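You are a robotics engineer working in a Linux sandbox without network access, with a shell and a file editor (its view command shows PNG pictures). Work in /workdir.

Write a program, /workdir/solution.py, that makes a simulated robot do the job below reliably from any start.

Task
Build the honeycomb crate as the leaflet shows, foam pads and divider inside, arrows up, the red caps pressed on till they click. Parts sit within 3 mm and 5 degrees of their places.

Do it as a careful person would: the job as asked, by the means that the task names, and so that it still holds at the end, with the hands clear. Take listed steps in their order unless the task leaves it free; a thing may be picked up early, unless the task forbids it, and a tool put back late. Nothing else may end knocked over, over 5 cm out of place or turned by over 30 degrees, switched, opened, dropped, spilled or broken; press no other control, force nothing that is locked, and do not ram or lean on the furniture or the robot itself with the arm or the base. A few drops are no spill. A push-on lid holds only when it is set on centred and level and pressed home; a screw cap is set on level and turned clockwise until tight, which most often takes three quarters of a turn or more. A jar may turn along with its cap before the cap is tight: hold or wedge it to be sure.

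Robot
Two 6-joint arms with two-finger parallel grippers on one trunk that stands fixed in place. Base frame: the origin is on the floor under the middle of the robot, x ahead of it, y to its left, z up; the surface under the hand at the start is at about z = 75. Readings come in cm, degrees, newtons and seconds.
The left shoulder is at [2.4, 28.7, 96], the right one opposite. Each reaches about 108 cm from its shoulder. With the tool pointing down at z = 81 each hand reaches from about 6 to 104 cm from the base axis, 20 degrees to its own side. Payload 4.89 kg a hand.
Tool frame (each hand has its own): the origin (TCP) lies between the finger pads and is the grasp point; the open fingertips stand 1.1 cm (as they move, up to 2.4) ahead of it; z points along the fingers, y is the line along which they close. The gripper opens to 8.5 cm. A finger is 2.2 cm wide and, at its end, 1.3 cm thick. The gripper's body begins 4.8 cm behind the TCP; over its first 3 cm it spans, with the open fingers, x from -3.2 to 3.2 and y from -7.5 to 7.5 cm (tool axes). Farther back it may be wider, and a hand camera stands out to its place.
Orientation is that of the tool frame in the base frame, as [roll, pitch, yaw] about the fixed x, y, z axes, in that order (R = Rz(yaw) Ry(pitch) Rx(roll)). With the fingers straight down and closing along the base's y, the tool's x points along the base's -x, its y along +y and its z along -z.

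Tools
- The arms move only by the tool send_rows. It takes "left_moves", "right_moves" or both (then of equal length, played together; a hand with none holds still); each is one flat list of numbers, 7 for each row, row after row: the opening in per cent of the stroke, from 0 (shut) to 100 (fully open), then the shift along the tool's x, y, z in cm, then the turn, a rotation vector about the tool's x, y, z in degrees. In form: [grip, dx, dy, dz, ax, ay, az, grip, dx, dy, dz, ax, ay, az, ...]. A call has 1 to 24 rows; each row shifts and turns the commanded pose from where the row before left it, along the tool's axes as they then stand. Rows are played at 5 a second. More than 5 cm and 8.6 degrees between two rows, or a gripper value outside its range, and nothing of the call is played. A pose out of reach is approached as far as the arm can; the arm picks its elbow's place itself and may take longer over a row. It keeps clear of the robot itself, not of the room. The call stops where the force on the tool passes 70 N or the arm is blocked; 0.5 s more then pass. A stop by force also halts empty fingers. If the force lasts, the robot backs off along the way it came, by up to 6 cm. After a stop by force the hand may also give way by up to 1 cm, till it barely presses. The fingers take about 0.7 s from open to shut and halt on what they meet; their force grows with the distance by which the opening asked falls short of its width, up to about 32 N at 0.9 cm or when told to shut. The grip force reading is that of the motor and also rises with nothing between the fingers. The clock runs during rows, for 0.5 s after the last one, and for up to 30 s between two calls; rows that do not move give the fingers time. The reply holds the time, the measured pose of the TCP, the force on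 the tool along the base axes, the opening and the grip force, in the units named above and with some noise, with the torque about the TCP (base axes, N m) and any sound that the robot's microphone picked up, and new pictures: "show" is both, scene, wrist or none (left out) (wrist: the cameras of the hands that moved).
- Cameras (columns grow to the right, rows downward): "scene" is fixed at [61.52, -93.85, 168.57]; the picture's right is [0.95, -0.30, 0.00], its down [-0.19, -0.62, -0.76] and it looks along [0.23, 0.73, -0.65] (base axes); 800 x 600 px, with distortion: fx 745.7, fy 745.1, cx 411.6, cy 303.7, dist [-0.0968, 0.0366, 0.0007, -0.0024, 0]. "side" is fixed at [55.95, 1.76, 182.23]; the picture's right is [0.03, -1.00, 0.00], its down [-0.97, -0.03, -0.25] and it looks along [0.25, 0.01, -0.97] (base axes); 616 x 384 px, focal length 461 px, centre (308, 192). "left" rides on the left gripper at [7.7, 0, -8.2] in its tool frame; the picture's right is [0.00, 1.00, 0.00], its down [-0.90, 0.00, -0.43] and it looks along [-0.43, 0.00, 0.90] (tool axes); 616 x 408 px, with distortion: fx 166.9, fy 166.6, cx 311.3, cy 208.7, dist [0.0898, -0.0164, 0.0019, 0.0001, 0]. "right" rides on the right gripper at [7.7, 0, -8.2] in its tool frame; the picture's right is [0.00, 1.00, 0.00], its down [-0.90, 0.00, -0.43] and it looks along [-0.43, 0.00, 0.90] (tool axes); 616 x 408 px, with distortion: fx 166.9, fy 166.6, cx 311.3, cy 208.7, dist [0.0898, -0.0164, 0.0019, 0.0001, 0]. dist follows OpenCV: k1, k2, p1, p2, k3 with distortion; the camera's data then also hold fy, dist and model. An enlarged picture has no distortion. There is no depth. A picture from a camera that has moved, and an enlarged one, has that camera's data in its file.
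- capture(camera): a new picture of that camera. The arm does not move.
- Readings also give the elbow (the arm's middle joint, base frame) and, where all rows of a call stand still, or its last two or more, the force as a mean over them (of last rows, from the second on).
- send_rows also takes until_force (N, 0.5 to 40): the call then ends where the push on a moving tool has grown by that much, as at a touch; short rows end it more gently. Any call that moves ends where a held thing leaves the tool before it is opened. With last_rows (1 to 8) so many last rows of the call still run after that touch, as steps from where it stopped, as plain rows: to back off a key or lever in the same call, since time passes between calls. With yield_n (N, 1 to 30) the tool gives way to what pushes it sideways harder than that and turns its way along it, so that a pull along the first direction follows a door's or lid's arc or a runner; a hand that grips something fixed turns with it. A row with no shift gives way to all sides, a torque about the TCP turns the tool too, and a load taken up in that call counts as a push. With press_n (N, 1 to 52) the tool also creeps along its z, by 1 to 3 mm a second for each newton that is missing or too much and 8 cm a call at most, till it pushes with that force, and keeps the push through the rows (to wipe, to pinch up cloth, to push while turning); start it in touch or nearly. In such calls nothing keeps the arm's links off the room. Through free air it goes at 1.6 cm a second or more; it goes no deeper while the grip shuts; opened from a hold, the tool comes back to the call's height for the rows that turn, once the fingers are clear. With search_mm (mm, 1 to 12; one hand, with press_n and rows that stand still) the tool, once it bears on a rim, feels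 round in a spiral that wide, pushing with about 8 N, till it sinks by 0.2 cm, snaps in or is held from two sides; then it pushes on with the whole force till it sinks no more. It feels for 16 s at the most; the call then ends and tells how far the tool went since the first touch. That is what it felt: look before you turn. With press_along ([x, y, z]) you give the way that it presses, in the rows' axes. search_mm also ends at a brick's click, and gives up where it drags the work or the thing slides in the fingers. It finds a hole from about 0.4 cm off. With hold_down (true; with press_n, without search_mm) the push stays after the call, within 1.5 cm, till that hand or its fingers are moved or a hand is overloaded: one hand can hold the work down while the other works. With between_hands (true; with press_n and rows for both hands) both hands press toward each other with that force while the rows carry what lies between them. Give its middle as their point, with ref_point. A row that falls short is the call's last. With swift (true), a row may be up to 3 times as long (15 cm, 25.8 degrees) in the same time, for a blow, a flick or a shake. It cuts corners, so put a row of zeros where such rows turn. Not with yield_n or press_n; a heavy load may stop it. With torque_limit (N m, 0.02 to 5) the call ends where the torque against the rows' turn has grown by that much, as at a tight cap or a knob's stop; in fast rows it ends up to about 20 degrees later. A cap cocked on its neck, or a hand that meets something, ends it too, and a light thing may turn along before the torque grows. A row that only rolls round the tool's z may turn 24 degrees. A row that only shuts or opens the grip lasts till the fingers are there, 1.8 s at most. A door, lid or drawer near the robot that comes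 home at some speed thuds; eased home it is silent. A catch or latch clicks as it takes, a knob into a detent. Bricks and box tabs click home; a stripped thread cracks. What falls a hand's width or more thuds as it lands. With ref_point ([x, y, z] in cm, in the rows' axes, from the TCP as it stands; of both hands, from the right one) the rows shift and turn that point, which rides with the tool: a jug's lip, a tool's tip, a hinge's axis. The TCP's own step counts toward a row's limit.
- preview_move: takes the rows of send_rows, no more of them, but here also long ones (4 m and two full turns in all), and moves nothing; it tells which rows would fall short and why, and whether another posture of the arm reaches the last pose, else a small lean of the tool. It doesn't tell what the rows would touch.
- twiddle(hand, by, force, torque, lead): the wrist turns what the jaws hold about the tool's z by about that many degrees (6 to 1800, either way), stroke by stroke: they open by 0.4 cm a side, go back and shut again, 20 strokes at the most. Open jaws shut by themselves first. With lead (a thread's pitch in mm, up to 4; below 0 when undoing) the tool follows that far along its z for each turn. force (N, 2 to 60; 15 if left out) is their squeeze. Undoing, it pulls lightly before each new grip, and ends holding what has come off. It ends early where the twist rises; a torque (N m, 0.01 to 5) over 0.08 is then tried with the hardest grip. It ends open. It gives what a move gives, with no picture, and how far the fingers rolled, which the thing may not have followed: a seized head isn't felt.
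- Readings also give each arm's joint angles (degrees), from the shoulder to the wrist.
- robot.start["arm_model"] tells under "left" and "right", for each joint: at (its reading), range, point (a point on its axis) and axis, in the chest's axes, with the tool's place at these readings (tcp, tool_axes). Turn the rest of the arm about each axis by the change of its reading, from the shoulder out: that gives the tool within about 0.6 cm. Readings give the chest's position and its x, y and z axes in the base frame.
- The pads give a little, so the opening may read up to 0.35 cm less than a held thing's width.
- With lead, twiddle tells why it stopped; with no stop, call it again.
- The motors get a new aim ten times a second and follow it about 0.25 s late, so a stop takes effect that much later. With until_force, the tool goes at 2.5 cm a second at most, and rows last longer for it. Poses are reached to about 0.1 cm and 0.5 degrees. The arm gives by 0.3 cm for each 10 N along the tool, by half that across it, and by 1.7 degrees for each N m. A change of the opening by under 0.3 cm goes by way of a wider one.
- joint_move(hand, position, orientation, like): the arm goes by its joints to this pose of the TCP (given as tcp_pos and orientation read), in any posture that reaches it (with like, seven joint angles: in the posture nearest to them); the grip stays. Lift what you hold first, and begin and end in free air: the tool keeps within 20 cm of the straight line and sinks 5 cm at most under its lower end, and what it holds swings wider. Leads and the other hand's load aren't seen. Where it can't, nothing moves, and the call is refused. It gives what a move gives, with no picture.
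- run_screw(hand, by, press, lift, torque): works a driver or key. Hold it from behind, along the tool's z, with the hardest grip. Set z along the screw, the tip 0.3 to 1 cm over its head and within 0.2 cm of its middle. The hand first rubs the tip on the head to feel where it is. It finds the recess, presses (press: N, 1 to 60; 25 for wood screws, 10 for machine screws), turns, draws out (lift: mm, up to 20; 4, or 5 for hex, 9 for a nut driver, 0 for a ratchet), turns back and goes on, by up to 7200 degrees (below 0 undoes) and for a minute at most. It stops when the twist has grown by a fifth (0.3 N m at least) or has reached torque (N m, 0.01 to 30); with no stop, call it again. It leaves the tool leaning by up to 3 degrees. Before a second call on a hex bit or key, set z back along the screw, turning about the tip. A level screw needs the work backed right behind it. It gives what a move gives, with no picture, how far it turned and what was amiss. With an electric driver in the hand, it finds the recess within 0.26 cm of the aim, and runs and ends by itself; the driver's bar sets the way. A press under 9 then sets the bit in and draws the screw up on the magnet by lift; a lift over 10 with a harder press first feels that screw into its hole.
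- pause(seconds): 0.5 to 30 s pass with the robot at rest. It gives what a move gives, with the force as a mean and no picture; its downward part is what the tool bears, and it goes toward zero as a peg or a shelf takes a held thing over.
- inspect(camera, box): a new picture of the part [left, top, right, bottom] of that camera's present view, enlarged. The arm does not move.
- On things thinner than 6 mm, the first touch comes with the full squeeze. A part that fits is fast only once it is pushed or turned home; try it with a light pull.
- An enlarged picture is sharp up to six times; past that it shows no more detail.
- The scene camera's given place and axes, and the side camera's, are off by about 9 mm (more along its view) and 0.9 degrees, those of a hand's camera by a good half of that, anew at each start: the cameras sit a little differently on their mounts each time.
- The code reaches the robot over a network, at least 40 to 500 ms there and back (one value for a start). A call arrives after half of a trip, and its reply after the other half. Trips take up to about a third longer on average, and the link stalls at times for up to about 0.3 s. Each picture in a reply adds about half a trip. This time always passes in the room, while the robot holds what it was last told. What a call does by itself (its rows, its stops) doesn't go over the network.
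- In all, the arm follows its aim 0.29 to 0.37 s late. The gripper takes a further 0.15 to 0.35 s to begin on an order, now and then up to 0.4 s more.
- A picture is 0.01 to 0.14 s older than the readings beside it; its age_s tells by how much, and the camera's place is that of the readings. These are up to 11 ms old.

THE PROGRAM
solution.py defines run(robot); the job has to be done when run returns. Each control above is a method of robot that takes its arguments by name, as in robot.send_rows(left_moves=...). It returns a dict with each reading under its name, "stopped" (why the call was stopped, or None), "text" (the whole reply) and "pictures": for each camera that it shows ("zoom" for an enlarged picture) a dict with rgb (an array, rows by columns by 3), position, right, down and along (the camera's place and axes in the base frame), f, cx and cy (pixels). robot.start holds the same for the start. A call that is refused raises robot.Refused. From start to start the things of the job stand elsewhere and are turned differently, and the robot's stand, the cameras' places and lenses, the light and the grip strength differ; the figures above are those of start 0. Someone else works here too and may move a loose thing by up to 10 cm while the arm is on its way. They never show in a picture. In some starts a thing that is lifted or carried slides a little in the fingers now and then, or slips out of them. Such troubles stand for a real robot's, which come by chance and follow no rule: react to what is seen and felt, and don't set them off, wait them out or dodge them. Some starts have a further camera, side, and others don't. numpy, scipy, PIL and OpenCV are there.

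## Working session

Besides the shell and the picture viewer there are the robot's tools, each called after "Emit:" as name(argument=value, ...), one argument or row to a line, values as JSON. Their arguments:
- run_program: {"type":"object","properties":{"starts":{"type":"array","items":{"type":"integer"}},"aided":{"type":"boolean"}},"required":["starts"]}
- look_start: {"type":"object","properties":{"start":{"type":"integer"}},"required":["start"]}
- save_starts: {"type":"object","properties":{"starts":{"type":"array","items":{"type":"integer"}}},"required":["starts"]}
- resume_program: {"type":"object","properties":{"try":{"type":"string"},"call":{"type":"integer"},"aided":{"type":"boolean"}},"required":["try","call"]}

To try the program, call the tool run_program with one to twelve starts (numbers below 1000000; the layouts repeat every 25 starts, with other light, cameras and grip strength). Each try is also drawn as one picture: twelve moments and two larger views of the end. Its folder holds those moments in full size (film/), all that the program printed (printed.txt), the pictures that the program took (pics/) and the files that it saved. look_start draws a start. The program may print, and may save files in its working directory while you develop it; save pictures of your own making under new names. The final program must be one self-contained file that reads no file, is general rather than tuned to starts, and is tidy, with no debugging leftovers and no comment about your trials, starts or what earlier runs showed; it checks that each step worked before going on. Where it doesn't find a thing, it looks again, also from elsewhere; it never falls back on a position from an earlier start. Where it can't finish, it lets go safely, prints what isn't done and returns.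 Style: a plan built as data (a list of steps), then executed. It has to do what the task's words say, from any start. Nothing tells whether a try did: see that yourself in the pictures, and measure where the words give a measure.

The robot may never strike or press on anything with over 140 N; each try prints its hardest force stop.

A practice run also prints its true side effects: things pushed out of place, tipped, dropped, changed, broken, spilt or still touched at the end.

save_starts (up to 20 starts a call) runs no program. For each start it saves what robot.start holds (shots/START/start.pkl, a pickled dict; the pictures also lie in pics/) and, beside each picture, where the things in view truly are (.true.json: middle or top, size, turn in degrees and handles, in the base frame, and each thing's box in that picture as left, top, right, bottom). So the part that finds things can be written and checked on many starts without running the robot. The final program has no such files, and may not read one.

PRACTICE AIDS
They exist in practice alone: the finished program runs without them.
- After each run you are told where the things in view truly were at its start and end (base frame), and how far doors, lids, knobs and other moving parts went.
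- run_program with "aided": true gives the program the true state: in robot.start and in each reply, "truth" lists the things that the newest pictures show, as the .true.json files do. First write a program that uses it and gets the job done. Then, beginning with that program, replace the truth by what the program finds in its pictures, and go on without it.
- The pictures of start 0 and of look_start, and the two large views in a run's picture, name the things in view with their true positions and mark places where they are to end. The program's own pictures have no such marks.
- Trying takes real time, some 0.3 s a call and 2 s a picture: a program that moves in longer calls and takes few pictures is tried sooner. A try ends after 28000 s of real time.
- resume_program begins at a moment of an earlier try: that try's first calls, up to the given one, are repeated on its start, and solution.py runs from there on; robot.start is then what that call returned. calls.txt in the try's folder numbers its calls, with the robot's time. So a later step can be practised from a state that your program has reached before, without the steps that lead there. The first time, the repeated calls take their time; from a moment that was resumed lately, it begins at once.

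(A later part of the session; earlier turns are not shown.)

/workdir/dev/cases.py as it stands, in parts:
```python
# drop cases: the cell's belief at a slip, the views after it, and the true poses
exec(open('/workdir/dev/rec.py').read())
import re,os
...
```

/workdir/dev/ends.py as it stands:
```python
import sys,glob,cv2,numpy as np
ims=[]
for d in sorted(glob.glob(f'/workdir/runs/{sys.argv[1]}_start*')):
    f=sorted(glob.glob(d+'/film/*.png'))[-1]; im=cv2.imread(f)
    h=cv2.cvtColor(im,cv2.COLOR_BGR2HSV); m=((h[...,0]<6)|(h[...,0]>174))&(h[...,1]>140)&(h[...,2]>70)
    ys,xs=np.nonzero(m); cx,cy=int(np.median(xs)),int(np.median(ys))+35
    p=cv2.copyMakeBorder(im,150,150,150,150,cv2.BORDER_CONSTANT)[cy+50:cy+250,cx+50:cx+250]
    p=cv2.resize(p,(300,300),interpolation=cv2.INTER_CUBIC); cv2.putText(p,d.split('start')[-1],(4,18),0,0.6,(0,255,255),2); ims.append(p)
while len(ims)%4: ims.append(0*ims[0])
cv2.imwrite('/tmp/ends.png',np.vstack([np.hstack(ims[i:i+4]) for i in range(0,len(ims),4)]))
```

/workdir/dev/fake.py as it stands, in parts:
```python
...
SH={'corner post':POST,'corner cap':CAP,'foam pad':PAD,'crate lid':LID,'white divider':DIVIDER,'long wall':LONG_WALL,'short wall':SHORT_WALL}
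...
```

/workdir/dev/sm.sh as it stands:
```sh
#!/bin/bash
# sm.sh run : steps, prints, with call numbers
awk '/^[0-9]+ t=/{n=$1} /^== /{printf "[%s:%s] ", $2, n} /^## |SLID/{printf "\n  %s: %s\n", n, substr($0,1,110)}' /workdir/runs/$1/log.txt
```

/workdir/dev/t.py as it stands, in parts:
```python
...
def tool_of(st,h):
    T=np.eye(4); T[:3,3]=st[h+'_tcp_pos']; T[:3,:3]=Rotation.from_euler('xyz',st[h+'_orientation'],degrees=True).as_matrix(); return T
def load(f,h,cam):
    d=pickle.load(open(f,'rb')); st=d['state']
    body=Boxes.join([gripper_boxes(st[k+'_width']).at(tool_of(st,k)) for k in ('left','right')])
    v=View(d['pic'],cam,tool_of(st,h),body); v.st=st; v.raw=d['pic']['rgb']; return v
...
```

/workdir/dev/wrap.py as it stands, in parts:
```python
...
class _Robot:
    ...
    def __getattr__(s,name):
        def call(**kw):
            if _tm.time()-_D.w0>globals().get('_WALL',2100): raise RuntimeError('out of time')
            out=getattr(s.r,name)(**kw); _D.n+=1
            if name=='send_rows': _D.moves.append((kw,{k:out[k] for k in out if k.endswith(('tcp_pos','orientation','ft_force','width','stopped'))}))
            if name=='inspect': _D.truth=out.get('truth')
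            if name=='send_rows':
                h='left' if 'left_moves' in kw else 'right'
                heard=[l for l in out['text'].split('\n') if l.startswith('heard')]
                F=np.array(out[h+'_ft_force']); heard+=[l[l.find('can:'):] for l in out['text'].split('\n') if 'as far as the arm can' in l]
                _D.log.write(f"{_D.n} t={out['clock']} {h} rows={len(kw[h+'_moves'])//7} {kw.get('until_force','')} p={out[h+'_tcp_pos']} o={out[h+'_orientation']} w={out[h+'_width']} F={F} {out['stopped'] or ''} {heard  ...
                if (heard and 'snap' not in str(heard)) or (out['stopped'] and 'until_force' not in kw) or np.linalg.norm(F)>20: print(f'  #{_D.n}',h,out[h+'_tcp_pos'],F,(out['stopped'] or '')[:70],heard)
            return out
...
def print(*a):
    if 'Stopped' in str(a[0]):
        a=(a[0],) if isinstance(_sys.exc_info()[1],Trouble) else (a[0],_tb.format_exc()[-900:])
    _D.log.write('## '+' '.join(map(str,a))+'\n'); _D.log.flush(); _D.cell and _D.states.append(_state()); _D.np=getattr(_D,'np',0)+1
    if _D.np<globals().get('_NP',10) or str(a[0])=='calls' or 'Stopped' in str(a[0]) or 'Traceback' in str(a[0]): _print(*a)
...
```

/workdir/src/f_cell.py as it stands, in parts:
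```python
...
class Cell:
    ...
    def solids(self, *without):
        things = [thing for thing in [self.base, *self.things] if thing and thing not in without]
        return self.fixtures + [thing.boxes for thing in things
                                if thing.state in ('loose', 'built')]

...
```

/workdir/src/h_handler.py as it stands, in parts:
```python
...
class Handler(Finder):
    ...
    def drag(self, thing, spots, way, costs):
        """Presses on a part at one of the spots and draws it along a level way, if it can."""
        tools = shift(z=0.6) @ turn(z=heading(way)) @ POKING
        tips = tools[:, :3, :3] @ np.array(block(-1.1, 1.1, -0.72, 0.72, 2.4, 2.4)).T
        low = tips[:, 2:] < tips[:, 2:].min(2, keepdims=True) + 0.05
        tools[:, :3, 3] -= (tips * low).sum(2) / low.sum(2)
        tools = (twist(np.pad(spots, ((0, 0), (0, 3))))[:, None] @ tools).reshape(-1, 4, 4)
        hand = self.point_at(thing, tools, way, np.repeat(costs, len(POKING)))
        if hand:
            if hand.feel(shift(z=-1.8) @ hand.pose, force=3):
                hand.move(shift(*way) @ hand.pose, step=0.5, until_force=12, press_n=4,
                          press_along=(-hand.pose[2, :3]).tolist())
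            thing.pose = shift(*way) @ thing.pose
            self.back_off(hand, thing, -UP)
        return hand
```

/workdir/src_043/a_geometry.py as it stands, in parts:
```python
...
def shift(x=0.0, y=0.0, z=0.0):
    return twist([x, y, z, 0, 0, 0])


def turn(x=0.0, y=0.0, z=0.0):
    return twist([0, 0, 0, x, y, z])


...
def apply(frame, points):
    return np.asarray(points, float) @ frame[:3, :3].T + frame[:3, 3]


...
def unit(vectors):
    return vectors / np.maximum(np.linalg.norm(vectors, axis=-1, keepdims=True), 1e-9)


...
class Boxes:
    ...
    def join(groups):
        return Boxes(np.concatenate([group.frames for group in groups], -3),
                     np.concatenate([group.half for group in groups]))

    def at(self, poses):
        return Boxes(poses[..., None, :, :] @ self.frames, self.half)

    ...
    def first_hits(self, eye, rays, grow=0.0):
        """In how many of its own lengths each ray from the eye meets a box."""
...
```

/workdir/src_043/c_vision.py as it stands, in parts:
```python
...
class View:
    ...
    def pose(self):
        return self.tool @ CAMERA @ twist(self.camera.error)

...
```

```bash
cd /workdir; python3 dev/ends.py 044; for s in 128 130 131 134; do echo "== $s"; dev/sm.sh 044_start$s | cut -c1-220; echo; done; cat dev/tk.py | head -20; cat dev/lg.sh
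```

```text
== 128
[0:] [1:32] [2:67] [3:86] [4:106] [5:178] [6:201] [7:224] 
  235: ##   #235 right [76.81, -6.65, 97.02] [-0.3 -0.4  0. ] stopped in row 17 (right hand): the held thing left the

  235: ## the post slipped out of the fingers; trying again
[8:280] 
  294: ## the fingers did not get hold of the post; trying again

  396: ## the post cannot be set down as it is held; trying again

  486: ##   #486 right [89.46, -25.55, 91.52] [-0.4  0.2 -0.6]  ['heard: thud']
[9:552] [10:575] [11:583] [12:615] 
  621: ## the long wall is not where it was; trying again
[13:678] [14:686] 
  698: ##   #698 right [75.4, -10.41, 104.88] [-0.4  0.  -0.9]  ['heard: thud']

  700: ## DROP short wall row 12

  700: ## the short wall slipped out of the fingers; trying again
[15:756] [16:1029] [17:1037] [18:1057] 
  1061: ## the cap is not where it was; trying again
[19:1103] [20:1123] [21:1144] [22:1165] 
  1177: ## calls 1177 pictures 303 cpu 531 clock 3303.4 wall 2499 threads 2

== 130
[0:] [1:32] [2:59] [3:78] [4:97] [5:171] [6:191] [7:213] [8:236] [9:257] 
  286: ## NUDGED (0.6, 0, 0) left
[10:286] 
  333: ## the pad is not where it was left; trying again
[11:360] [12:389] [13:421] [14:430] 
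  440: ##   #440 right [75.66, -13.33, 104.73] [ 0.2  0.3 -0.1]  ['heard: thud']

  442: ## DROP short wall row 11

  442: ## the short wall slipped out of the fingers; trying again
[15:500] 
  512: ## the fingers did not get hold of the short wall; trying again

  545: ##   #545 right [79.29, -13.24, 79.99] [-13.   -1.9  16.6]  []

  548: ## the fingers did not get hold of the short wall; trying again

  591:    hold short wall True 1.23 1.1 SLID
[16:625] [17:633] [18:655] [19:679] [20:700] [21:725] [22:746] 
  759: ## calls 759 pictures 194 cpu 211 clock 1652.1 wall 1487 threads 2

== 131
[0:] [1:32] [2:60] 
  76:    hold pad True 0.15 5.3 SLID
[3:83] [4:110] 
  134: ## the cap is not where it was; trying again
[5:201] [6:224] [7:247] [8:267] [9:287] 
  318: ## NUDGED (-0.6, 0, 0) left
[10:318] 
  332: ## the pad is not where it was left; trying again
[11:354] [12:383] [13:409] [14:418] 
  429: ##   #429 right [75.88, -20.0, 103.91] [ 0.  -0.2 -0.7]  ['heard: thud']

  431: ## DROP short wall row 15

  431: ## the short wall slipped out of the fingers; trying again
[15:484] 
  533:    hold short wall True 0.82 4.8 SLID
[16:548] [17:558] [18:577] 
  588: ##   #588 left [80.71, 21.54, 96.35] [1.1 1.  0.8]  ['heard: thud']

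  590: ## DROP cap row 6

  590: ## the cap slipped out of the fingers; trying again
[19:630] [20:652] [21:671] [22:692] 
  704: ## calls 704 pictures 192 cpu 248 clock 1559.2 wall 1502 threads 2

== 134
[0:] [1:32] [2:73] [3:93] [4:122] [5:202] [6:227] [7:247] [8:270] [9:294] [10:314] [11:322] [12:350] 
  363: ##   #363 right [73.96, 4.01, 105.58] [ 0.5  0.  -0.2]  ['heard: thud']

  365: ## DROP long wall row 16

  365: ## the long wall slipped out of the fingers; trying again
[13:488] [14:513] [15:542] [16:570] [17:578] [18:598] [19:619] [20:637] [21:660] [22:681] 
  692: ## calls 692 pictures 181 cpu 220 clock 1428.4 wall 1399 threads 2

# tk.py run from to name : track of the true part, and grips / touches
import sys,re,pickle,numpy as np
d,a,b,name=sys.argv[1],int(sys.argv[2]),int(sys.argv[3]),sys.argv[4]
r=pickle.load(open(f'/workdir/runs/{d}/rec.pkl','rb')); ev=[]; seen=[]
for v in r['views']:
    if a<=v['call']<=b:
        t=v['truth'] or []; t=t['things'] if isinstance(t,dict) else t
        for x in t:
            if x['name']==name:
                c=np.r_[x['centre'],x['tilt']/10]
                if all(np.linalg.norm(c-s)>0.25 for s in seen[-3:]): seen.append(c); ev.append((v['call'],f"TRUE {x['centre']} tilt {x['tilt']} yaw {x.get('turn',x.get('yaw'))}"))
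w={}
for l in open(f'/workdir/runs/{d}/log.txt'):
    m=re.match(r'(\d+) t=\S+ (\w+) rows=(\d+) (\d*) p=(\[.*?\]) o=(\[.*?\]) w=(\S+) F=(\[.*?\])(.*)',l)
    if m:
        n=int(m[1])
        if a<=n<=b and (m[4] in('3','12','15') or 'stopped' in m[9] or m[3]=='1' and not m[4] and abs(float(m[7])-w.get(m[2],0))>0.5):
            ev.append((n,f"{m[2][0]} r{m[3]} u{m[4]} {m[5]} {m[6]} w{m[7]} {m[8]} {'STOP' if 'stopped' in m[9] else ''}".replace(', ',',')))
        w[m[2]]=float(m[7])
    elif l.startswith('## ') and '##   #' not in l and a<=n<=b: ev.append((n,l.strip()[:80]))
#!/bin/bash
# lg.sh run from to : condensed log between call numbers
awk -v a=$2 -v b=$3 '/^[0-9]+ t=/{n=$1} n>=a && n<=b' /workdir/runs/$1/log.txt | sed -E 's/ t=[0-9.]+//; s/rows=/r/; s/ F=/ /; s/ +/ /g; s/, /,/g; s/stopped in row ([0-9]+) \([a-z]+ hand\): /STOP\1 /; s/ fit / /; s/ v\[[0-9,]*\]//; s/left/L/; s/right/R/; s/ [po]=/ /g' | cut -c1-${4:-135}
```

View /tmp/ends.png

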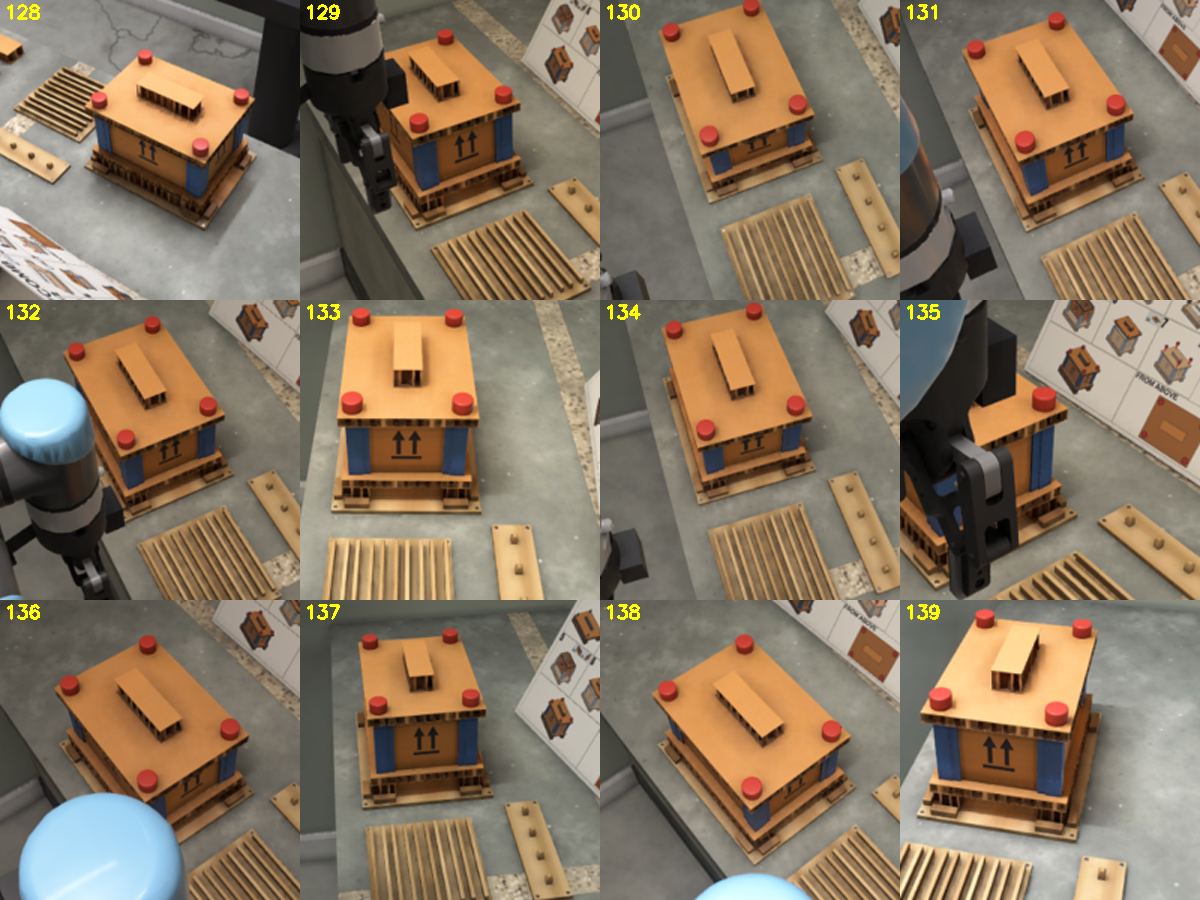

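```bash
cd /workdir; python3 dev/tk.py 044_start134 60 600 'foam pad' | grep TRUE | cut -c1-100; echo; python3 dev/tk.py 044_start131 280 420 'foam pad' | cut -c1-130; dev/lg.sh 044_start131 318 354 | grep -E 'pad|##' | cut -c1-140
```

```text
60 TRUE [87.8, 31.2, 76.0] tilt 0 yaw -98.0
60 TRUE [96.5, 29.1, 76.0] tilt 0 yaw -96.0
86 TRUE [78.9, 3.9, 85.4] tilt 0 yaw -90.0
94 TRUE [78.9, 4.0, 81.3] tilt 0 yaw -90.0
106 TRUE [71.4, 4.0, 85.5] tilt 1 yaw -90.0
115 TRUE [71.6, 4.0, 81.3] tilt 0 yaw -90.0
123 TRUE [71.3, 4.1, 81.3] tilt 0 yaw -90.0
124 TRUE [78.9, 4.0, 81.3] tilt 0 yaw -90.0
432 TRUE [78.9, 4.6, 81.3] tilt 0 yaw -90.0

280 TRUE [79.0, 4.2, 81.3] tilt 0 yaw 91.0
280 TRUE [71.3, 4.2, 81.3] tilt 0 yaw -90.0
286 r r1 u [81.91,-6.43,88.98] [179.9,-0.2,-88.8] w4.84 [-0.4 -0.1  0. ] 
297 r r1 u [72.92,-24.45,85.25] [180.0,0.0,-89.6] w0.97 [-0.4 -0.5  5.1] 
307 r r1 u [75.22,4.16,89.96] [-179.7,0.2,-89.6] w1.99 [-0.6 -0.5  0.5] 
315 l r4 u3 [78.93,4.12,84.7] [179.9,0.1,-179.9] w0.01 [0.3 0.1 0.8] STOP
316 l r2 u12 [78.39,4.12,84.66] [180.0,0.3,-179.9] w0.01 [1.5 1.2 6.7] 
318 ## NUDGED (-0.6, 0, 0) left
320 TRUE [78.6, 4.2, 81.3] tilt 0 yaw 91.0
329 l r4 u3 [78.94,9.19,84.89] [179.8,15.0,-180.0] w0.01 [-0.1 -0.5  1.4] STOP
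330 l r1 u12 [79.31,9.18,84.88] [179.8,14.9,-180.0] w0.01 [-1.5  1.   3.6] 
332 ## the pad is not where it was left; trying again
364 r r1 u [79.58,-26.53,85.49] [179.9,-20.1,90.4] w1.0 [ 0.2 -0.1  0.4] 
382 r r1 u [82.35,2.09,90.0] [179.5,-20.1,90.6] w2.01 [ 0.2 -0.1 -0.1] 
392 r r1 u [76.23,-24.38,85.31] [-179.9,-0.3,-89.7] w1.02 [-0.3 -0.3 -0.3] 
407 r r3 u8 [67.98,4.32,89.8] [179.7,-0.4,-89.4] w1.02 [ 0.3 -1.4  1.3] STOP
408 r r1 u [67.96,4.34,89.8] [179.7,-0.4,-89.4] w2.0 [-0.9 -0.3 -0.4] 
## NUDGED (-0.6,0,0) L
 fit179 pad [ 78.39 4.22 80.36 -7.18 0.21 -89.45] e=0.96 c=0.96 err [-0.08 0.02 0.03] tilt 7.2/0
 fit180 pad [ 78.53 4.2 80.22 0. 0. -89.52] e=0.95 c=0.96 err [-0.07 0. -0.11] tilt 0.0/0
 fit181 pad [71.33 4.12 80.3 0.31 -0.26 89.65] e=0.93 c=0.97 err [ 0.04 0.01 -0.03] tilt 0.4/0
 fit182 pad [71.33 4.12 80.22 0. 0. 89.7 ] e=0.92 c=0.97 err [ 0.03 0.02 -0.11] tilt 0.0/0
 fit189 pad [ 78.75 4.02 80.22 0. 0. -88.69] e=0.47 c=0.00 err [-0.15 -0.18 -0.11] tilt 0.0/0
 fit190 pad [ 78.62 4.23 80.36 -2.59 0.5 -87.63] e=0.53 c=0.00 err [-0.24 0.02 0.03] tilt 2.6/0
 fit191 pad [ 79. 4.02 80.81 -2.12 3.56 -92.6 ] e=0.59 c=0.00 err [ 0.13 -0.24 0.48] tilt 4.1/0
## the pad is not where it was L; trying again
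 fit192 pad [ 78.94 4.18 80.29 3.33 -0.26 -89.49] e=0.97 c=0.98 err [-0.02 -0.02 -0.03] tilt 3.3/0
 fit193 pad [91.52 34.59 75.74 -3.76 6.11 83.85] e=0.33 c=0.57 err [12.57 30.5 -4.6 ] tilt 7.2/0
 fit194 pad [78.94 4.18 80.29 -3.35 0.26 90.51] e=0.97 c=0.98 err [-0.02 -0.02 -0.03] tilt 3.4/0
 fit195 pad [78.88 4.18 80.26 1.17 0.04 90.59] e=0.98 c=0.97 err [ 0. -0.02 -0.07] tilt 1.2/0
 fit196 pad [78.91 4.18 80.22 -0. -0. 90.59] e=0.98 c=0.97 err [ 0.01 -0.02 -0.11] tilt 0.0/0
 fit197 pad [78.94 4.18 80.29 -3.35 0.26 90.53] e=0.98 c=0.97 err [-0.02 -0.02 -0.03] tilt 3.4/0
 fit198 pad [78.91 4.18 80.22 -0. -0. 90.6 ] e=0.98 c=0.97 err [ 0.01 -0.02 -0.11] tilt 0.0/0
 fit200 pad [71.48 4.14 80.32 -6.22 0.23 89.69] e=0.96 c=0.97 err [ 0.08 0.05 -0.01] tilt 6.2/0
 fit201 pad [71.37 4.15 80.22 0. 0. 89.62] e=0.96 c=0.97 err [ 0.07 0.05 -0.11] tilt 0.0/0
```

```bash
cd /workdir; cat > /tmp/pads.py <<'E'
import sys,pickle,glob,numpy as np
for d in sorted(glob.glob('/workdir/runs/04[134]_*')):
    try: r=pickle.load(open(d+'/rec.pkl','rb'))
    except Exception: continue
    last={}
    for v in r['views']:
        t=v['truth'] or []; t=t['things'] if isinstance(t,dict) else t
        posts=[x['centre'] for x in t if x['name']=='corner post' and abs(x['centre'][2]-86.6)<.2]
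        if len(posts)==4:
            c=np.mean(posts,0)
            for x in t:
                p=np.array(x['centre'])
                if x['name']=='foam pad' and abs(p[2]-81.3)<.2: last['p%d'%(p[0]>c[0])]=(p-c-(3.7*np.sign(p[0]-c[0]),0,0))[:2],v['call']
                if x['name']=='white divider' and abs(p[2]-84.5)<.2: last['d']=(p-c)[:2],v['call']
    print(d[-12:],' '.join(f"{k} {v[0][0]:+.2f} {v[0][1]:+.2f}{'*' if np.linalg.norm(v[0])>.2 else ' '}" for k,v in sorted(last.items())))
E
python3 /tmp/pads.py
```

```text
041_start100 d +0.05 -0.03  p0 -0.05 +0.08  p1 +0.05 -0.03 
041_start101 d +0.00 -0.15  p0 +0.10 -0.05  p1 +0.10 +0.05 
041_start102 d +0.02 -0.03  p0 +0.12 -0.03  p1 +0.02 -0.12 
041_start103 d +0.03 -0.05  p0 +0.13 +0.15  p1 -0.07 -0.05 
/041_start92 d +0.00 +0.10  p0 -0.10 +0.10  p1 +0.00 -0.10 
/041_start93 d +0.03 +0.15  p0 -0.07 +0.05  p1 +0.03 +0.05 
/041_start94 d +0.05 +0.00  p0 -0.05 +0.00  p1 +0.05 -0.10 
/041_start95 d +0.03 -0.20* p0 -0.07 -0.00  p1 +0.03 +0.10 
/041_start96 d +0.05 +0.05  p0 -0.05 +0.05  p1 +0.05 -0.15 
/041_start97 d +0.05 +0.05  p0 +0.05 -0.05  p1 -0.05 -0.05 
/041_start98 d +0.05 +0.23* p0 -0.15 +0.12  p1 +0.05 -0.08 
/041_start99 d +0.02 +0.08  p0 +0.02 -0.03  p1 +0.02 -0.12 
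043_start116 d +0.08 +0.22* p0 +0.18 +0.02  p1 -0.02 +0.12 
043_start117 d +0.00 -0.10  p0 +0.00 -0.10  p1 +0.00 +0.00 
043_start118 d +0.05 +0.13  p0 +0.05 +0.13  p1 +0.15 -0.07 
043_start119 d +0.02 +0.67* p0 -0.08 -0.03  p1 -0.08 -0.03 
043_start120 d +0.00 +0.08  p0 +0.00 -0.03  p1 +0.00 -0.03 
043_start121 d -0.00 +0.13  p0 -0.10 +0.13  p1 -0.00 -0.07 
043_start122 d +0.02 -0.03  p0 +0.12 -0.12  p1 +0.02 -0.03 
043_start123 d +0.05 +0.10  p0 +0.15 +0.00  p1 +0.05 -0.10 
043_start124 d -0.00 +0.17  p0 +0.10 +0.08  p1 +0.10 -0.03 
043_start125 d +0.00 +0.05  p0 -0.10 +0.05  p1 +0.00 +0.05 
043_start126 d +0.05 +0.05  p0 +0.15 +0.05  p1 -0.05 +0.05 
043_start127 d +0.08 -0.25* p0 -0.02 -0.05  p1 -0.03 -0.05 
044_start128 d -0.02 -0.08  p0 -0.02 +0.12  p1 -0.12 +0.12 
044_start129 d +0.00 +0.10  p0 +0.10 +0.00  p1 +0.00 +0.10 
044_start130 d -0.10 +0.10  p0 -0.10 +0.10  p1 -0.10 -0.10 
044_start131 d +0.05 +0.00  p0 -0.25 +0.10* p1 -0.05 +0.10 
044_start132 d +0.00 +0.12  p0 +0.10 +0.02  p1 +0.00 -0.08 
044_start133 d +0.00 -0.03  p0 -0.00 -0.03  p1 -0.10 -0.03 
044_start134 d -0.03 -0.05  p0 -0.22 +0.05* p1 -0.12 +0.05 
044_start135 d -0.03 +0.05  p0 +0.08 +0.05  p1 -0.03 -0.05 
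044_start136 d -0.08 +0.27* p0 -0.07 +0.07  p1 -0.08 -0.03 
044_start137 d +0.10 -0.18* p0 +0.00 +0.02  p1 +0.10 +0.02 
044_start138 d +0.05 +0.13  p0 +0.25 +0.03* p1 +0.15 -0.07 
044_start139 d +0.00 +0.03  p0 -0.10 +0.03  p1 -0.10 +0.03 
```

```bash
cd /workdir; dev/lg.sh 044_start134 104 122 | cut -c1-128; echo; grep -n -E 'fit[0-9]+ fit pad' runs/044_start134/log.txt | tail -8 | cut -c1-150;  echo; python3 dev/tk.py 044_start138 60 600 'foam pad' | grep TRUE | cut -c1-100; grep -E 'fit[0-9]+ fit pad|^== ' runs/044_start138/log.txt | awk '/^==/{s=$2;next} {print s,$0}' | grep ' \[7[12]\.' | tail -9 | cut -c1-150
```

```text
104 L r22 [71.39,3.94,88.97] [174.0,0.2,90.0] w=4.88 [ 0.4 -0.4 0.3] 
105 L r4 10 [71.24,3.99,87.43] [174.0,0.2,90.0] w=4.88 [-0.2 0.1 0. ] 
 fit74 base [75.18 3.99 80.26 0. 0. 89.92] e=0.68 c=0.53 
 fit75 pad [71.43 3.97 84.45 0.66 -0.31 89.9 ] e=0.85 c=0.80 err [ 0.05 -0.04 -0.08] tilt 0.7/1
 fit76 pad [71.43 3.97 84.45 0.7 -0.31 89.9 ] e=0.85 c=0.80 err [ 0.05 -0.04 -0.07] tilt 0.8/1
 fit77 pad [71.44 3.97 84.45 0.66 -0.31 89.9 ] e=0.85 c=0.80 err [ 0.05 -0.04 -0.08] tilt 0.7/1
 hold pad True 0.10 0.8 
108 L r5 6 [71.2,4.11,85.16] [173.5,0.3,90.0] w=4.88 [-0.2 -0.4 0.1] 
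109 L r1 6 [71.19,4.03,85.26] [173.5,0.3,90.0] w=4.88 [-0.2 -0.2 0.3] 
110 L r1 6 [71.26,3.98,85.27] [173.5,0.3,90.0] w=4.88 [-0.4 -0.4 0.7] 
111 L r3 6 [71.34,3.96,83.94] [173.5,0.3,90.0] w=4.88 [0.8 0.9 0. ] 
112 L r1 6 [71.3,4.08,83.73] [173.5,0.3,90.0] w=4.88 [-0.3 0.2 0.3] 
113 L r1 [71.3,4.07,83.75] [173.7,0.8,90.0] w=5.57 [ 0. -0.2 -0.3] 
114 L r8 10 [70.87,4.17,87.34] [173.7,0.8,90.0] w=5.57 [ 0.1 0.4 -0.6] 
 fit78 pad [71.66 3.97 80.26 0. 0. 90.32] e=0.93 c=0.96 err [ 0.06 -0.03 -0.06] tilt 0.0/0
 fit79 pad [71.66 3.97 80.25 0.23 0.01 90.34] e=0.94 c=0.96 err [ 0.07 -0.03 -0.08] tilt 0.2/0
 fit80 pad [71.66 3.97 80.24 0.21 0.01 90.34] e=0.94 c=0.96 err [ 0.07 -0.03 -0.08] tilt 0.2/0
117 L r16 [55.64,23.57,112.53] [-179.8,35.1,135.2] w=8.56 [ 0.7 0.4 -0.4] 
118 R r16 [75.19,-0.98,86.96] [179.9,0.0,-90.0] w=0.0 [-0.7 -0.1 0. ] 
119 R r5 6 [75.47,-1.09,84.56] [179.9,0.1,-90.0] w=0.0 [-0.5 -0.7 0.3] 
120 R r2 8 [74.73,-1.1,84.49] [180.0,0.1,-90.0] w=0.0 [ 0.3 -1.1 0.9] 
121 R r2 20 [75.28,-1.09,84.47] [179.9,0.1,-90.0] w=0.0 [ 0. 0.1 -0.2] 
122 R r8 10 [75.27,-1.2,87.97] [179.9,0.1,-90.0] w=0.0 [-1. -0.3 0.4] 
 fit81 pad [71.34 4.04 80.26 0. 0. 89.28] e=0.84 c=0.95 err [ 0.04 -0.06 -0.06] tilt 0.0/0
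 fit82 pad [71.29 4.12 80.38 0.67 -0.21 89.93] e=0.87 c=0.95 err [0. 0.01 0.05] tilt 0.7/0
 fit83 pad [71.29 4.12 80.38 0.64 -0.22 89.93] e=0.87 c=0.95 err [0. 0.01 0.05] tilt 0.7/0
== 4 bring the caps within reach

682:   fit283 fit pad v[136, 137] [78.84  4.35 80.29  0.65  1.35 89.19] e=0.83 c=0.80 err [ 0.05  0.17 -0.04] tilt 1.5/0
690:   fit284 fit pad v[138, 139] [78.85  4.11 80.26  0.    0.   90.15] e=0.79 c=0.50 err [ 0.05  0.01 -0.06] tilt 0.0/0
691:   fit285 fit pad v[138, 139] [78.65  4.29 80.52  0.04  0.74 89.74] e=0.80 c=0.86 err [-0.15  0.2   0.2 ] tilt 0.7/0
692:   fit286 fit pad v[138, 139] [78.58  4.29 80.61  3.15  0.58 89.85] e=0.81 c=0.87 err [-0.17  0.2   0.28] tilt 3.2/0
768:   fit306 fit pad v[150, 151, 152] [78.7   4.04 80.2  -0.25  0.16 89.99] e=0.97 c=0.91 err [-0.   -0.06 -0.13] tilt 0.3/0
769:   fit307 fit pad v[150, 151, 152] [78.68  4.05 80.26  0.    0.   89.98] e=0.97 c=0.91 err [-0.02 -0.05 -0.06] tilt 0.0/0
770:   fit308 fit pad v[150, 151, 152] [71.26  4.07 80.33 -0.23 -0.46 89.88] e=0.97 c=0.93 err [ 0.06 -0.04  0.  ] tilt 0.5/0
771:   fit309 fit pad v[150, 151, 152] [71.26  4.06 80.26  0.    0.   89.83] e=0.97 c=0.93 err [ 0.06 -0.04 -0.06] tilt 0.0/0

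60 TRUE [89.2, 31.7, 76.0] tilt 0 yaw -94.0
60 TRUE [96.4, 31.5, 76.0] tilt 0 yaw -92.0
79 TRUE [78.9, 3.9, 85.3] tilt 0 yaw -90.0
86 TRUE [79.0, 3.9, 81.3] tilt 0 yaw -90.0
100 TRUE [71.3, 4.3, 85.3] tilt 0 yaw -90.0
108 TRUE [71.7, 4.0, 81.3] tilt 0 yaw -90.0
9    fit166 fit pad v[86, 87, 88] [71.65  4.06 80.24  0.    0.   90.15] e=0.95 c=0.98 err [-0.05 -0.04 -0.08] tilt 0.0/0
10    fit195 fit pad v[102, 103, 104] [71.57  4.08 80.25 -0.04  0.53 90.28] e=0.95 c=0.97 err [-0.03 -0.01 -0.08] tilt 0.5/0
10    fit196 fit pad v[102, 103, 104] [71.57  4.08 80.24  0.    0.   90.35] e=0.95 c=0.97 err [-0.03 -0.02 -0.08] tilt 0.0/0
13    fit224 fit pad v[115, 116, 117] [71.59  4.03 80.33 -0.86 -0.46 90.25] e=0.97 c=0.94 err [-0.03 -0.08  0.  ] tilt 1.0/0
13    fit225 fit pad v[115, 116, 117] [71.58  4.02 80.24  0.    0.   90.28] e=0.97 c=0.94 err [-0.02 -0.08 -0.08] tilt 0.0/0
14    fit252 fit pad v[126, 127, 128] [71.56  4.03 80.31  1.37 -0.49 90.37] e=0.97 c=0.94 err [-0.02 -0.08 -0.01] tilt 1.5/0
14    fit253 fit pad v[126, 127, 128] [71.6   4.03 80.24  0.    0.   90.34] e=0.97 c=0.94 err [-0.   -0.07 -0.08] tilt 0.0/0
16    fit282 fit pad v[139, 140, 141] [71.56  4.02 80.28  0.19 -0.4  90.32] e=0.98 c=0.94 err [-0.04 -0.08 -0.04] tilt 0.4/0
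16    fit283 fit pad v[139, 140, 141] [71.57  4.03 80.24  0.    0.   90.3 ] e=0.98 c=0.94 err [-0.03 -0.07 -0.08] tilt 0.0/0
```

```bash
cd /workdir; for r in 044_start136 043_start127 041_start98 043_start116 044_start137; do echo "== $r"; grep -E 'fit[0-9]+ fit (divider|base)|^== ' runs/$r/log.txt | awk '/^==/{s=$2;next} s>=9 && s<=16 {print s,$0}' | sed -E 's/ +/ /g; s/\[ /[/g' | awk '{k=$1" "$4; if($4=="base"){b=$0} else if (match($0,/ 80\.[0-9]+ /)) {a[$1]=$0; bb[$1]=b}} END{for(i=9;i<=16;i++) if(a[i]){print a[i]; print "      ",bb[i]}}' | sed -E 's/fit[0-9]+ fit //; s/v\[[^]]*\] //; s/ tilt.*//; s/ c=[0-9.]+//' | paste - - | sed -E 's/\t +[0-9]+ / | /' | cut -c1-150; done
```

```text
== 044_start136
9 divider [75.24 4.26 80.03 -0.06 0.07 90.34] e=0.88 err [0.04 -0.03 -0.22] | base [75.05 4.19 80.29 0. 0. 90.05] e=0.79 
10 divider [75.29 4.3 80.29 0. 0. 90.64] e=0.91 err [0.09 0. 0.04] | base [75.15 4.06 80.29 0. 0. 90.37] e=0.94 
13 divider [75.22 4.27 80.29 0. 0. 90.35] e=0.86 err [0.12 -0.03 0.04] | base [75.11 4.05 80.29 0. 0. 90.11] e=0.98 
14 divider [75.22 4.3 80.29 0. 0. 90.26] e=0.83 err [0.12 0. 0.04] | base [75.12 4.05 80.29 0. 0. 90.05] e=0.98 
15 divider [75.21 4.36 80.29 0. 0. 90.09] e=0.85 err [0.11 0.06 0.04] | base [75.1 4.07 80.29 0. 0. 89.95] e=0.98 
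16 divider [75.27 4.12 80.29 0. 0. 90.4 ] e=0.81 err [0.17 -0.18 0.04] | base [75.16 4.06 80.29 0. 0. 90.23] e=0.98 
== 043_start127
9 divider [75.39 3.63 80.27 0. 0. 89.58] e=0.81 err [0.09 0.03 0.02] | base [75.13 3.97 80.27 0. 0. 90.13] e=0.80 
10 divider [75.37 3.79 80.27 0. 0. 89.38] e=0.85 err [0.07 -0.01 0.02] | base [75.26 3.97 80.27 0. 0. 89.68] e=0.98 
13 divider [75.28 3.8 80.27 0. 0. 89.88] e=0.96 err [0.08 -0. 0.02] | base [75.2 4. 80.27 0. 0. 89.98] e=0.98 
15 divider [75.23 3.81 80.27 0. 0. 89.53] e=0.95 err [0.03 0.11 0.02] | base [75.16 3.97 80.27 0. 0. 90.05] e=0.98 
16 divider [75.29 3.81 80.27 0. 0. 90.28] e=0.91 err [0.09 0.11 0.02] | base [75.16 3.94 80.27 0. 0. 90.15] e=0.98 
== 041_start98
9 divider [75.3 4.39 80.32 0.75 -0.08 90.09] e=0.89 err [0.06 -0.01 0.06] | base [75.2 4.09 80.29 0. 0. 90.07] e=0.80 
10 divider [75.47 4.29 80.29 0. 0. 89.91] e=0.92 err [0.17 -0.11 0.04] | base [75.26 3.99 80.29 0. 0. 89.99] e=0.96 
13 divider [75.35 4.43 80.29 0. 0. 89.94] e=0.83 err [0.15 0.03 0.04] | base [75.21 4.08 80.29 0. 0. 89.92] e=0.96 
16 divider [75.3 4. 80.29 0. 0. 89.73] e=0.85 err [0.1 -0.3 0.04] | base [75.13 4.03 80.29 0. 0. 89.79] e=0.98 
== 043_start116
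9 divider [75.22 4.45 80.28 1.63 -0.04 90.02] e=0.81 err [0.04 -0.05 0.03] | base [75.29 4.14 80.32 0. 0. 90.01] e=0.83 
10 divider [75.42 4.49 80.32 0. 0. 89.84] e=0.90 err [0.12 -0.01 0.07] | base [75.3 4.09 80.32 0. 0. 89.94] e=0.98 
13 divider [75.35 4.49 80.32 0. 0. 90.03] e=0.93 err [0.05 -0.01 0.07] | base [75.26 4.1 80.32 0. 0. 89.95] e=0.98 
16 divider [75.38 4.33 80.32 0. 0. 89.86] e=0.85 err [0.08 0.03 0.07] | base [75.26 4.09 80.32 0. 0. 89.99] e=0.97 
== 044_start137
9 divider [75.17 3.84 80.01 1.75 0.14 90.21] e=0.87 err [0. 0.05 -0.24] | base [75.13 4.15 80.28 0. 0. 90. ] e=0.79 
10 divider [75.37 3.84 80.28 0. 0. 90.11] e=0.95 err [0.07 0.04 0.03] | base [75.29 4.08 80.28 0. 0. 89.94] e=0.99 
13 divider [75.36 3.77 80.28 0. 0. 90.36] e=0.95 err [0.06 -0.03 0.03] | base [75.27 4.09 80.28 0. 0. 90.07] e=0.97 
14 divider [75.39 3.79 80.28 0. 0. 90.42] e=0.89 err [0.09 -0.01 0.03] | base [75.28 4.07 80.28 0. 0. 90.09] e=0.98 
15 divider [75.3 3.86 80.28 0. 0. 90.3 ] e=0.88 err [0.1 0.06 0.03] | base [75.19 4.09 80.28 0. 0. 90.07] e=0.97 
16 divider [75.37 4.41 80.28 0. 0. 90.49] e=0.82 err [0.07 0.61 0.03] | base [75.25 3.97 80.28 0. 0. 90.21] e=0.97 
```

```bash
cd /workdir; for r in 043_start116 041_start98 044_start136; do echo "== $r"; awk '/^== /{s=$2} s==9' runs/$r/log.txt | sed -E 's/ t=[0-9.]+//; s/rows=/r/; s/ F=/ /; s/ +/ /g; s/, /,/g; s/stopped in row ([0-9]+) \([a-z]+ hand\): .*/STOP\1 /; s/ fit / /; s/ v\[[0-9,]*\]//; s/ [po]=/ /g' | awk '/hold divider/{p=1} p' | grep -E 'fit|r[0-9]+ (8|25|12|3) |^[0-9]+ [a-z]+ r1 \[' | cut -c1-125 | head -16; done
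```

```text
== 043_start116
293 right r3 8 [75.32,4.15,89.76] [-179.2,-0.3,-90.2] w=1.0 [-0.2 1. 0.4] STOP3 
294 right r1 [75.37,4.26,89.78] [-179.3,-0.4,-90.2] w=2.0 [ 1.1 0.5 -0.2] 
 fit157 divider [75.44 3.9 80.32 0. 0. 90. ] e=0.89 c=0.82 err [ 0.14 -0.1 0.07] tilt 0.0/0
 fit158 divider [75.45 3.87 80.3 -0.08 0.26 90.01] e=0.88 c=0.85 err [ 0.14 -0.11 0.05] tilt 0.3/0
 fit159 divider [75.45 3.83 80.24 -0.13 0.81 90.01] e=0.90 c=0.81 err [ 0.14 -0.11 -0.01] tilt 0.8/0
302 right r2 8 [75.45,-6.47,89.67] [-179.8,0.3,178.9] w=0.0 [ 0.1 -2. 2.3] 
 fit160 divider [75.36 4.5 80.32 0. 0. 89.67] e=0.95 c=0.72 err [0.06 0. 0.07] tilt 0.0/0
 fit161 divider [75.24 4.51 80.23 1.91 0.01 89.76] e=0.78 c=0.83 err [ 0.08 0.01 -0.03] tilt 1.9/0
 fit162 divider [75.24 4.51 80.23 1.85 0.02 89.76] e=0.80 c=0.83 err [ 0.08 0.01 -0.02] tilt 1.9/0
315 left r2 8 [75.36,14.71,89.69] [179.9,0.0,-179.8] w=0.03 [-0.3 1.1 2.5] 
 fit163 divider [75.39 3.74 80.32 0. 0. 89.65] e=0.77 c=0.76 err [0.09 0.04 0.07] tilt 0.0/0
 fit164 divider [75.25 3.79 80.39 0.75 -0.12 89.98] e=0.88 c=0.78 err [0.01 0.08 0.14] tilt 0.8/0
 fit165 divider [75.25 3.77 80.14 0.75 0.05 90.02] e=0.94 c=0.72 err [ 0. 0.07 -0.11] tilt 0.8/0
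328 right r2 8 [75.37,-6.81,89.62] [-179.8,0.1,179.7] w=0.01 [ 1. -0.8 -0.6] STOP2 
 fit166 divider [75.45 4.49 80.32 0. 0. 90.12] e=0.88 c=0.74 err [ 0.15 -0.01 0.07] tilt 0.0/0
 fit167 divider [75.33 4.49 80.31 1. -0.14 89.99] e=0.87 c=0.79 err [ 0.1 -0.02 0.06] tilt 1.0/0
== 041_start98
294 right r3 8 [75.21,4.08,89.82] [-178.9,-0.3,-89.9] w=1.0 [-1. 0.2 0.8] STOP3 
295 right r1 [75.25,4.12,89.76] [-179.0,-0.8,-89.9] w=1.96 [ 0.5 -0.2 -0.2] 
 fit159 divider [75.41 3.86 80.29 0. 0. 89.92] e=0.84 c=0.75 err [ 0.11 -0.14 0.04] tilt 0.0/0
 fit160 divider [75.37 3.93 80. 0.27 -0.01 89.89] e=0.87 c=0.76 err [ 0.09 -0.07 -0.25] tilt 0.3/0
 fit161 divider [75.27 3.95 80.02 0.84 0.12 89.7 ] e=0.84 c=0.76 err [ 0.03 -0.04 -0.23] tilt 0.9/0
302 right r2 8 [75.46,-6.44,89.42] [-179.0,-0.3,179.9] w=0.0 [0.4 0. 0.2] 
 fit162 divider [75.39 4.76 80.29 0. 0. 90.4 ] e=0.84 c=0.71 err [0.09 0.06 0.04] tilt 0.0/0
 fit163 divider [75.12 4.75 79.79 3.61 0.01 90.02] e=0.79 c=0.74 err [ 0.09 0.05 -0.47] tilt 3.6/0
 fit164 divider [75.2 4.74 79.95 1.79 -0.06 90.08] e=0.87 c=0.73 err [ 0.03 0.04 -0.3 ] tilt 1.8/0
310 left r3 8 [75.34,14.92,89.51] [-179.9,-0.1,-179.9] w=0.01 [-0.4 -0.7 -0.4] STOP3 
 fit165 divider [75.28 3.55 80.29 0. 0. 90.14] e=0.91 c=0.70 err [-0.02 -0.05 0.04] tilt 0.0/0
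 fit166 divider [75.26 3.58 80.41 0.62 -0.01 90. ] e=0.86 c=0.76 err [ 0.01 -0.02 0.15] tilt 0.6/0
 fit167 divider [75.26 3.58 80.41 0.62 -0.01 90. ] e=0.85 c=0.76 err [ 0.01 -0.02 0.15] tilt 0.6/0
320 right r3 8 [75.49,-6.64,89.64] [-179.8,-0.1,-179.9] w=0.02 [ 0.2 -1.1 4.3] 
 fit168 divider [75.4 4.41 80.29 0. 0. 90.35] e=0.87 c=0.75 err [0.1 0.01 0.04] tilt 0.0/0
 fit169 divider [75.3 4.39 80.31 0.78 -0.06 90.08] e=0.89 c=0.77 err [ 0.06 -0.01 0.06] tilt 0.8/0
== 044_start136
 fit157 divider [75.3 4.05 81. 0.85 0.67 90.16] e=0.93 c=0.76 err [ 0.06 -0.1 -0.25] tilt 1.1/1
 fit158 divider [75.31 4.03 80.99 0.76 0.53 90.18] e=0.93 c=0.76 err [ 0.07 -0.13 -0.26] tilt 0.9/1
 fit159 divider [75.3 4.02 81. 0.85 0.67 90.18] e=0.93 c=0.76 err [ 0.06 -0.13 -0.25] tilt 1.1/1
289 right r3 8 [75.21,4.36,89.76] [-180.0,0.6,-89.4] w=1.01 [0.6 0.1 2.2] 
290 right r1 [75.21,4.35,89.55] [179.9,0.6,-89.4] w=2.0 [-0.1 -0.2 -0.2] 
 fit160 divider [75.24 4.26 80.29 0. 0. 90.43] e=0.90 c=0.75 err [ 0.04 -0.04 0.04] tilt 0.0/0
 fit161 divider [75.2 4.25 80.29 -0.52 0.85 90.75] e=0.92 c=0.69 err [-0.04 0.02 0.04] tilt 1.0/0
 fit162 divider [75.24 4.26 80.03 -0.06 0.07 90.34] e=0.88 c=0.72 err [ 0.04 -0.03 -0.22] tilt 0.1/0
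```

```bash
cd /workdir; cat > /tmp/sh.py <<'E'
exec(open('/workdir/dev/rec.py').read())
import re,warnings; warnings.filterwarnings('ignore')
for d in sorted(glob.glob('/workdir/runs/03[5-9]_*')+glob.glob('/workdir/runs/04*')):
    try: r=pickle.load(open(d+'/rec.pkl','rb'))
    except Exception: continue
    ns=[int(l.split()[0]) for l in open(d+'/log.txt') if re.match(r'\d+ t=',l)]
    prev={}
    def truth(n,after):
        vs=[v for v in r['views'] if (v['call']>n if after else v['call']<n)]; vs=vs[:3] if after else vs[::-1][:4]
        out=[]
        for v in vs:
            t=v['truth'] or []; out+=t['things'] if isinstance(t,dict) else t
        return out
    for n,(kw,o) in zip(ns,r['moves']):
        h='left' if 'left_moves' in kw else 'right'; T=tool_of(o,h); P=prev.get(h); prev[h]=T
        if kw.get('until_force')!=8 or o[h+'_width']>0.3 or P is None: continue
        way=(T-P)[:3,3]
        if np.linalg.norm(way[:2])<0.4: continue
        u=unit(way*(1,1,0)); tip=apply(T,(0,0,2.37)); best=None
        for x in truth(n,1):
            if x['name'] not in('foam pad','white divider') or x['tilt']>4: continue
            sh=SH[x['name']]; pose=shift(*x['centre'])@turn(z=x['yaw'])@shift(*-sh.middle)
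            top=pose[2,3]+sh.size[2]; eye=np.r_[tip[:2],top-0.3]-3*u
            hit=sh.solids.at(pose).first_hits(eye,u[None])[0]-3
            if hit<2.5 and top>tip[2]-.3:
                b=[y for y in truth(n,0) if y['name']==x['name'] and np.linalg.norm(np.subtract(y['centre'],x['centre']))<2]
                mv=b and (np.subtract(x['centre'],b[0]['centre'])@u)
                print(d[-12:].strip('/'),n,sh.name,f'gap {hit:.2f} depth {top-tip[2]:.2f} |y.u| {abs(T[:3,1]@u):.1f} z.u {T[:3,2]@u:+.2f} moved',np.round(mv,2),'stroke %.2f'%np.linalg.norm(way),'STOP'*bool(o['stopped'])); break
E
python3 /tmp/sh.py | sort -k3,3 -k9,9 -k7,7n | cut -c1-110 | head -70
```

```text
035_start77 416 divider gap 1.16 depth 1.20 |y.u| 0.0 z.u +0.01 moved 0.5 stroke 0.91 
044_start138 295 divider gap 1.05 depth 1.97 |y.u| 0.0 z.u +0.27 moved [] stroke 3.58 
043_start127 376 divider gap 0.63 depth -0.05 |y.u| 1.0 z.u +0.01 moved 0.6 stroke 0.93 
040_start86 440 divider gap 1.46 depth 1.17 |y.u| 1.0 z.u -0.21 moved 1.1 stroke 0.94 
043_start119 741 divider gap 1.17 depth 1.26 |y.u| 1.0 z.u +0.01 moved 0.8 stroke 0.93 
040_start86 405 divider gap 1.20 depth 1.39 |y.u| 1.0 z.u -0.03 moved 0.5 stroke 0.85 
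044_start138 352 divider gap 1.04 depth 1.41 |y.u| 1.0 z.u +0.20 moved 0.5 stroke 0.85 
040_start86 414 divider gap 1.16 depth 1.43 |y.u| 1.0 z.u +0.01 moved 0.8 stroke 0.96 
040_start86 432 divider gap 1.20 depth 1.43 |y.u| 1.0 z.u +0.01 moved 0.8 stroke 0.90 
043_start116 315 divider gap 1.22 depth 1.43 |y.u| 1.0 z.u -0.00 moved 0.8 stroke 0.88 
044_start137 320 divider gap 1.08 depth 1.44 |y.u| 1.0 z.u +0.20 moved 0.6 stroke 0.83 
043_start116 302 divider gap 1.18 depth 1.45 |y.u| 1.0 z.u -0.00 moved 0.5 stroke 0.81 
043_start116 337 divider gap 1.18 depth 1.45 |y.u| 1.0 z.u +0.00 moved 0.9 stroke 1.01 
043_start127 319 divider gap 1.16 depth 1.45 |y.u| 1.0 z.u -0.00 moved 0.8 stroke 1.07 
044_start137 311 divider gap 1.08 depth 1.45 |y.u| 1.0 z.u +0.20 moved 0.4 stroke 0.76 
044_start138 379 divider gap 1.10 depth 1.45 |y.u| 1.0 z.u +0.22 moved 0.7 stroke 0.89 
043_start127 299 divider gap 1.17 depth 1.46 |y.u| 1.0 z.u -0.00 moved 0.41 stroke 0.71 
043_start127 310 divider gap 1.14 depth 1.46 |y.u| 1.0 z.u +0.00 moved 0.8 stroke 1.02 
043_start127 329 divider gap 1.20 depth 1.46 |y.u| 1.0 z.u +0.00 moved 0.7 stroke 0.89 
043_start119 732 divider gap 1.20 depth 1.47 |y.u| 1.0 z.u -0.00 moved 1.0 stroke 1.09 
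043_start127 349 divider gap 1.25 depth 1.47 |y.u| 1.0 z.u -0.01 moved 0.8 stroke 0.83 
043_start127 368 divider gap 1.25 depth 1.47 |y.u| 1.0 z.u -0.01 moved 0.9 stroke 0.96 
041_start98 320 divider gap 1.26 depth 1.48 |y.u| 1.0 z.u -0.00 moved 0.79 stroke 0.95 
043_start116 328 divider gap 1.52 depth 1.50 |y.u| 1.0 z.u -0.00 moved 0.8 stroke 0.59 STOP
043_start127 358 divider gap 1.31 depth 1.51 |y.u| 1.0 z.u +0.01 moved 0.9 stroke 0.91 
040_start86 448 divider gap 1.58 depth 1.52 |y.u| 1.0 z.u -0.01 moved 0.7 stroke 0.43 STOP
044_start138 370 divider gap 1.07 depth 1.53 |y.u| 1.0 z.u +0.21 moved 0.7 stroke 1.01 
044_start138 361 divider gap 1.05 depth 1.54 |y.u| 1.0 z.u +0.22 moved 0.7 stroke 0.95 
040_start86 423 divider gap 1.40 depth 1.55 |y.u| 1.0 z.u -0.02 moved 0.8 stroke 0.74 STOP
043_start116 346 divider gap 1.34 depth 1.56 |y.u| 1.0 z.u +0.00 moved 0.9 stroke 0.83 STOP
043_start119 724 divider gap 1.18 depth 1.56 |y.u| 1.0 z.u +0.01 moved 1.2 stroke 1.35 
041_start98 310 divider gap 1.52 depth 1.61 |y.u| 1.0 z.u +0.00 moved 1.1 stroke 0.89 STOP
041_start98 302 divider gap 1.39 depth 1.70 |y.u| 1.0 z.u -0.02 moved 0.7 stroke 0.82 
035_start68 138 pad gap 1.12 depth -0.28 |y.u| 0.1 z.u -0.42 moved 0.0 stroke 0.97 
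035_start68 146 pad gap 1.17 depth -0.28 |y.u| 0.1 z.u -0.42 moved 0.0 stroke 0.81 
043_start119 263 pad gap 1.05 depth 1.48 |y.u| 0.1 z.u +0.00 moved 0.4 stroke 1.45 
041_start98 104 pad gap 0.90 depth 0.06 |y.u| 1.0 z.u +0.01 moved 0.2 stroke 0.78 
044_start131 108 pad gap 1.03 depth 0.12 |y.u| 1.0 z.u -0.00 moved 0.31 stroke 0.77 
044_start134 120 pad gap 1.03 depth 0.15 |y.u| 1.0 z.u -0.00 moved 0.3 stroke 0.74 
```

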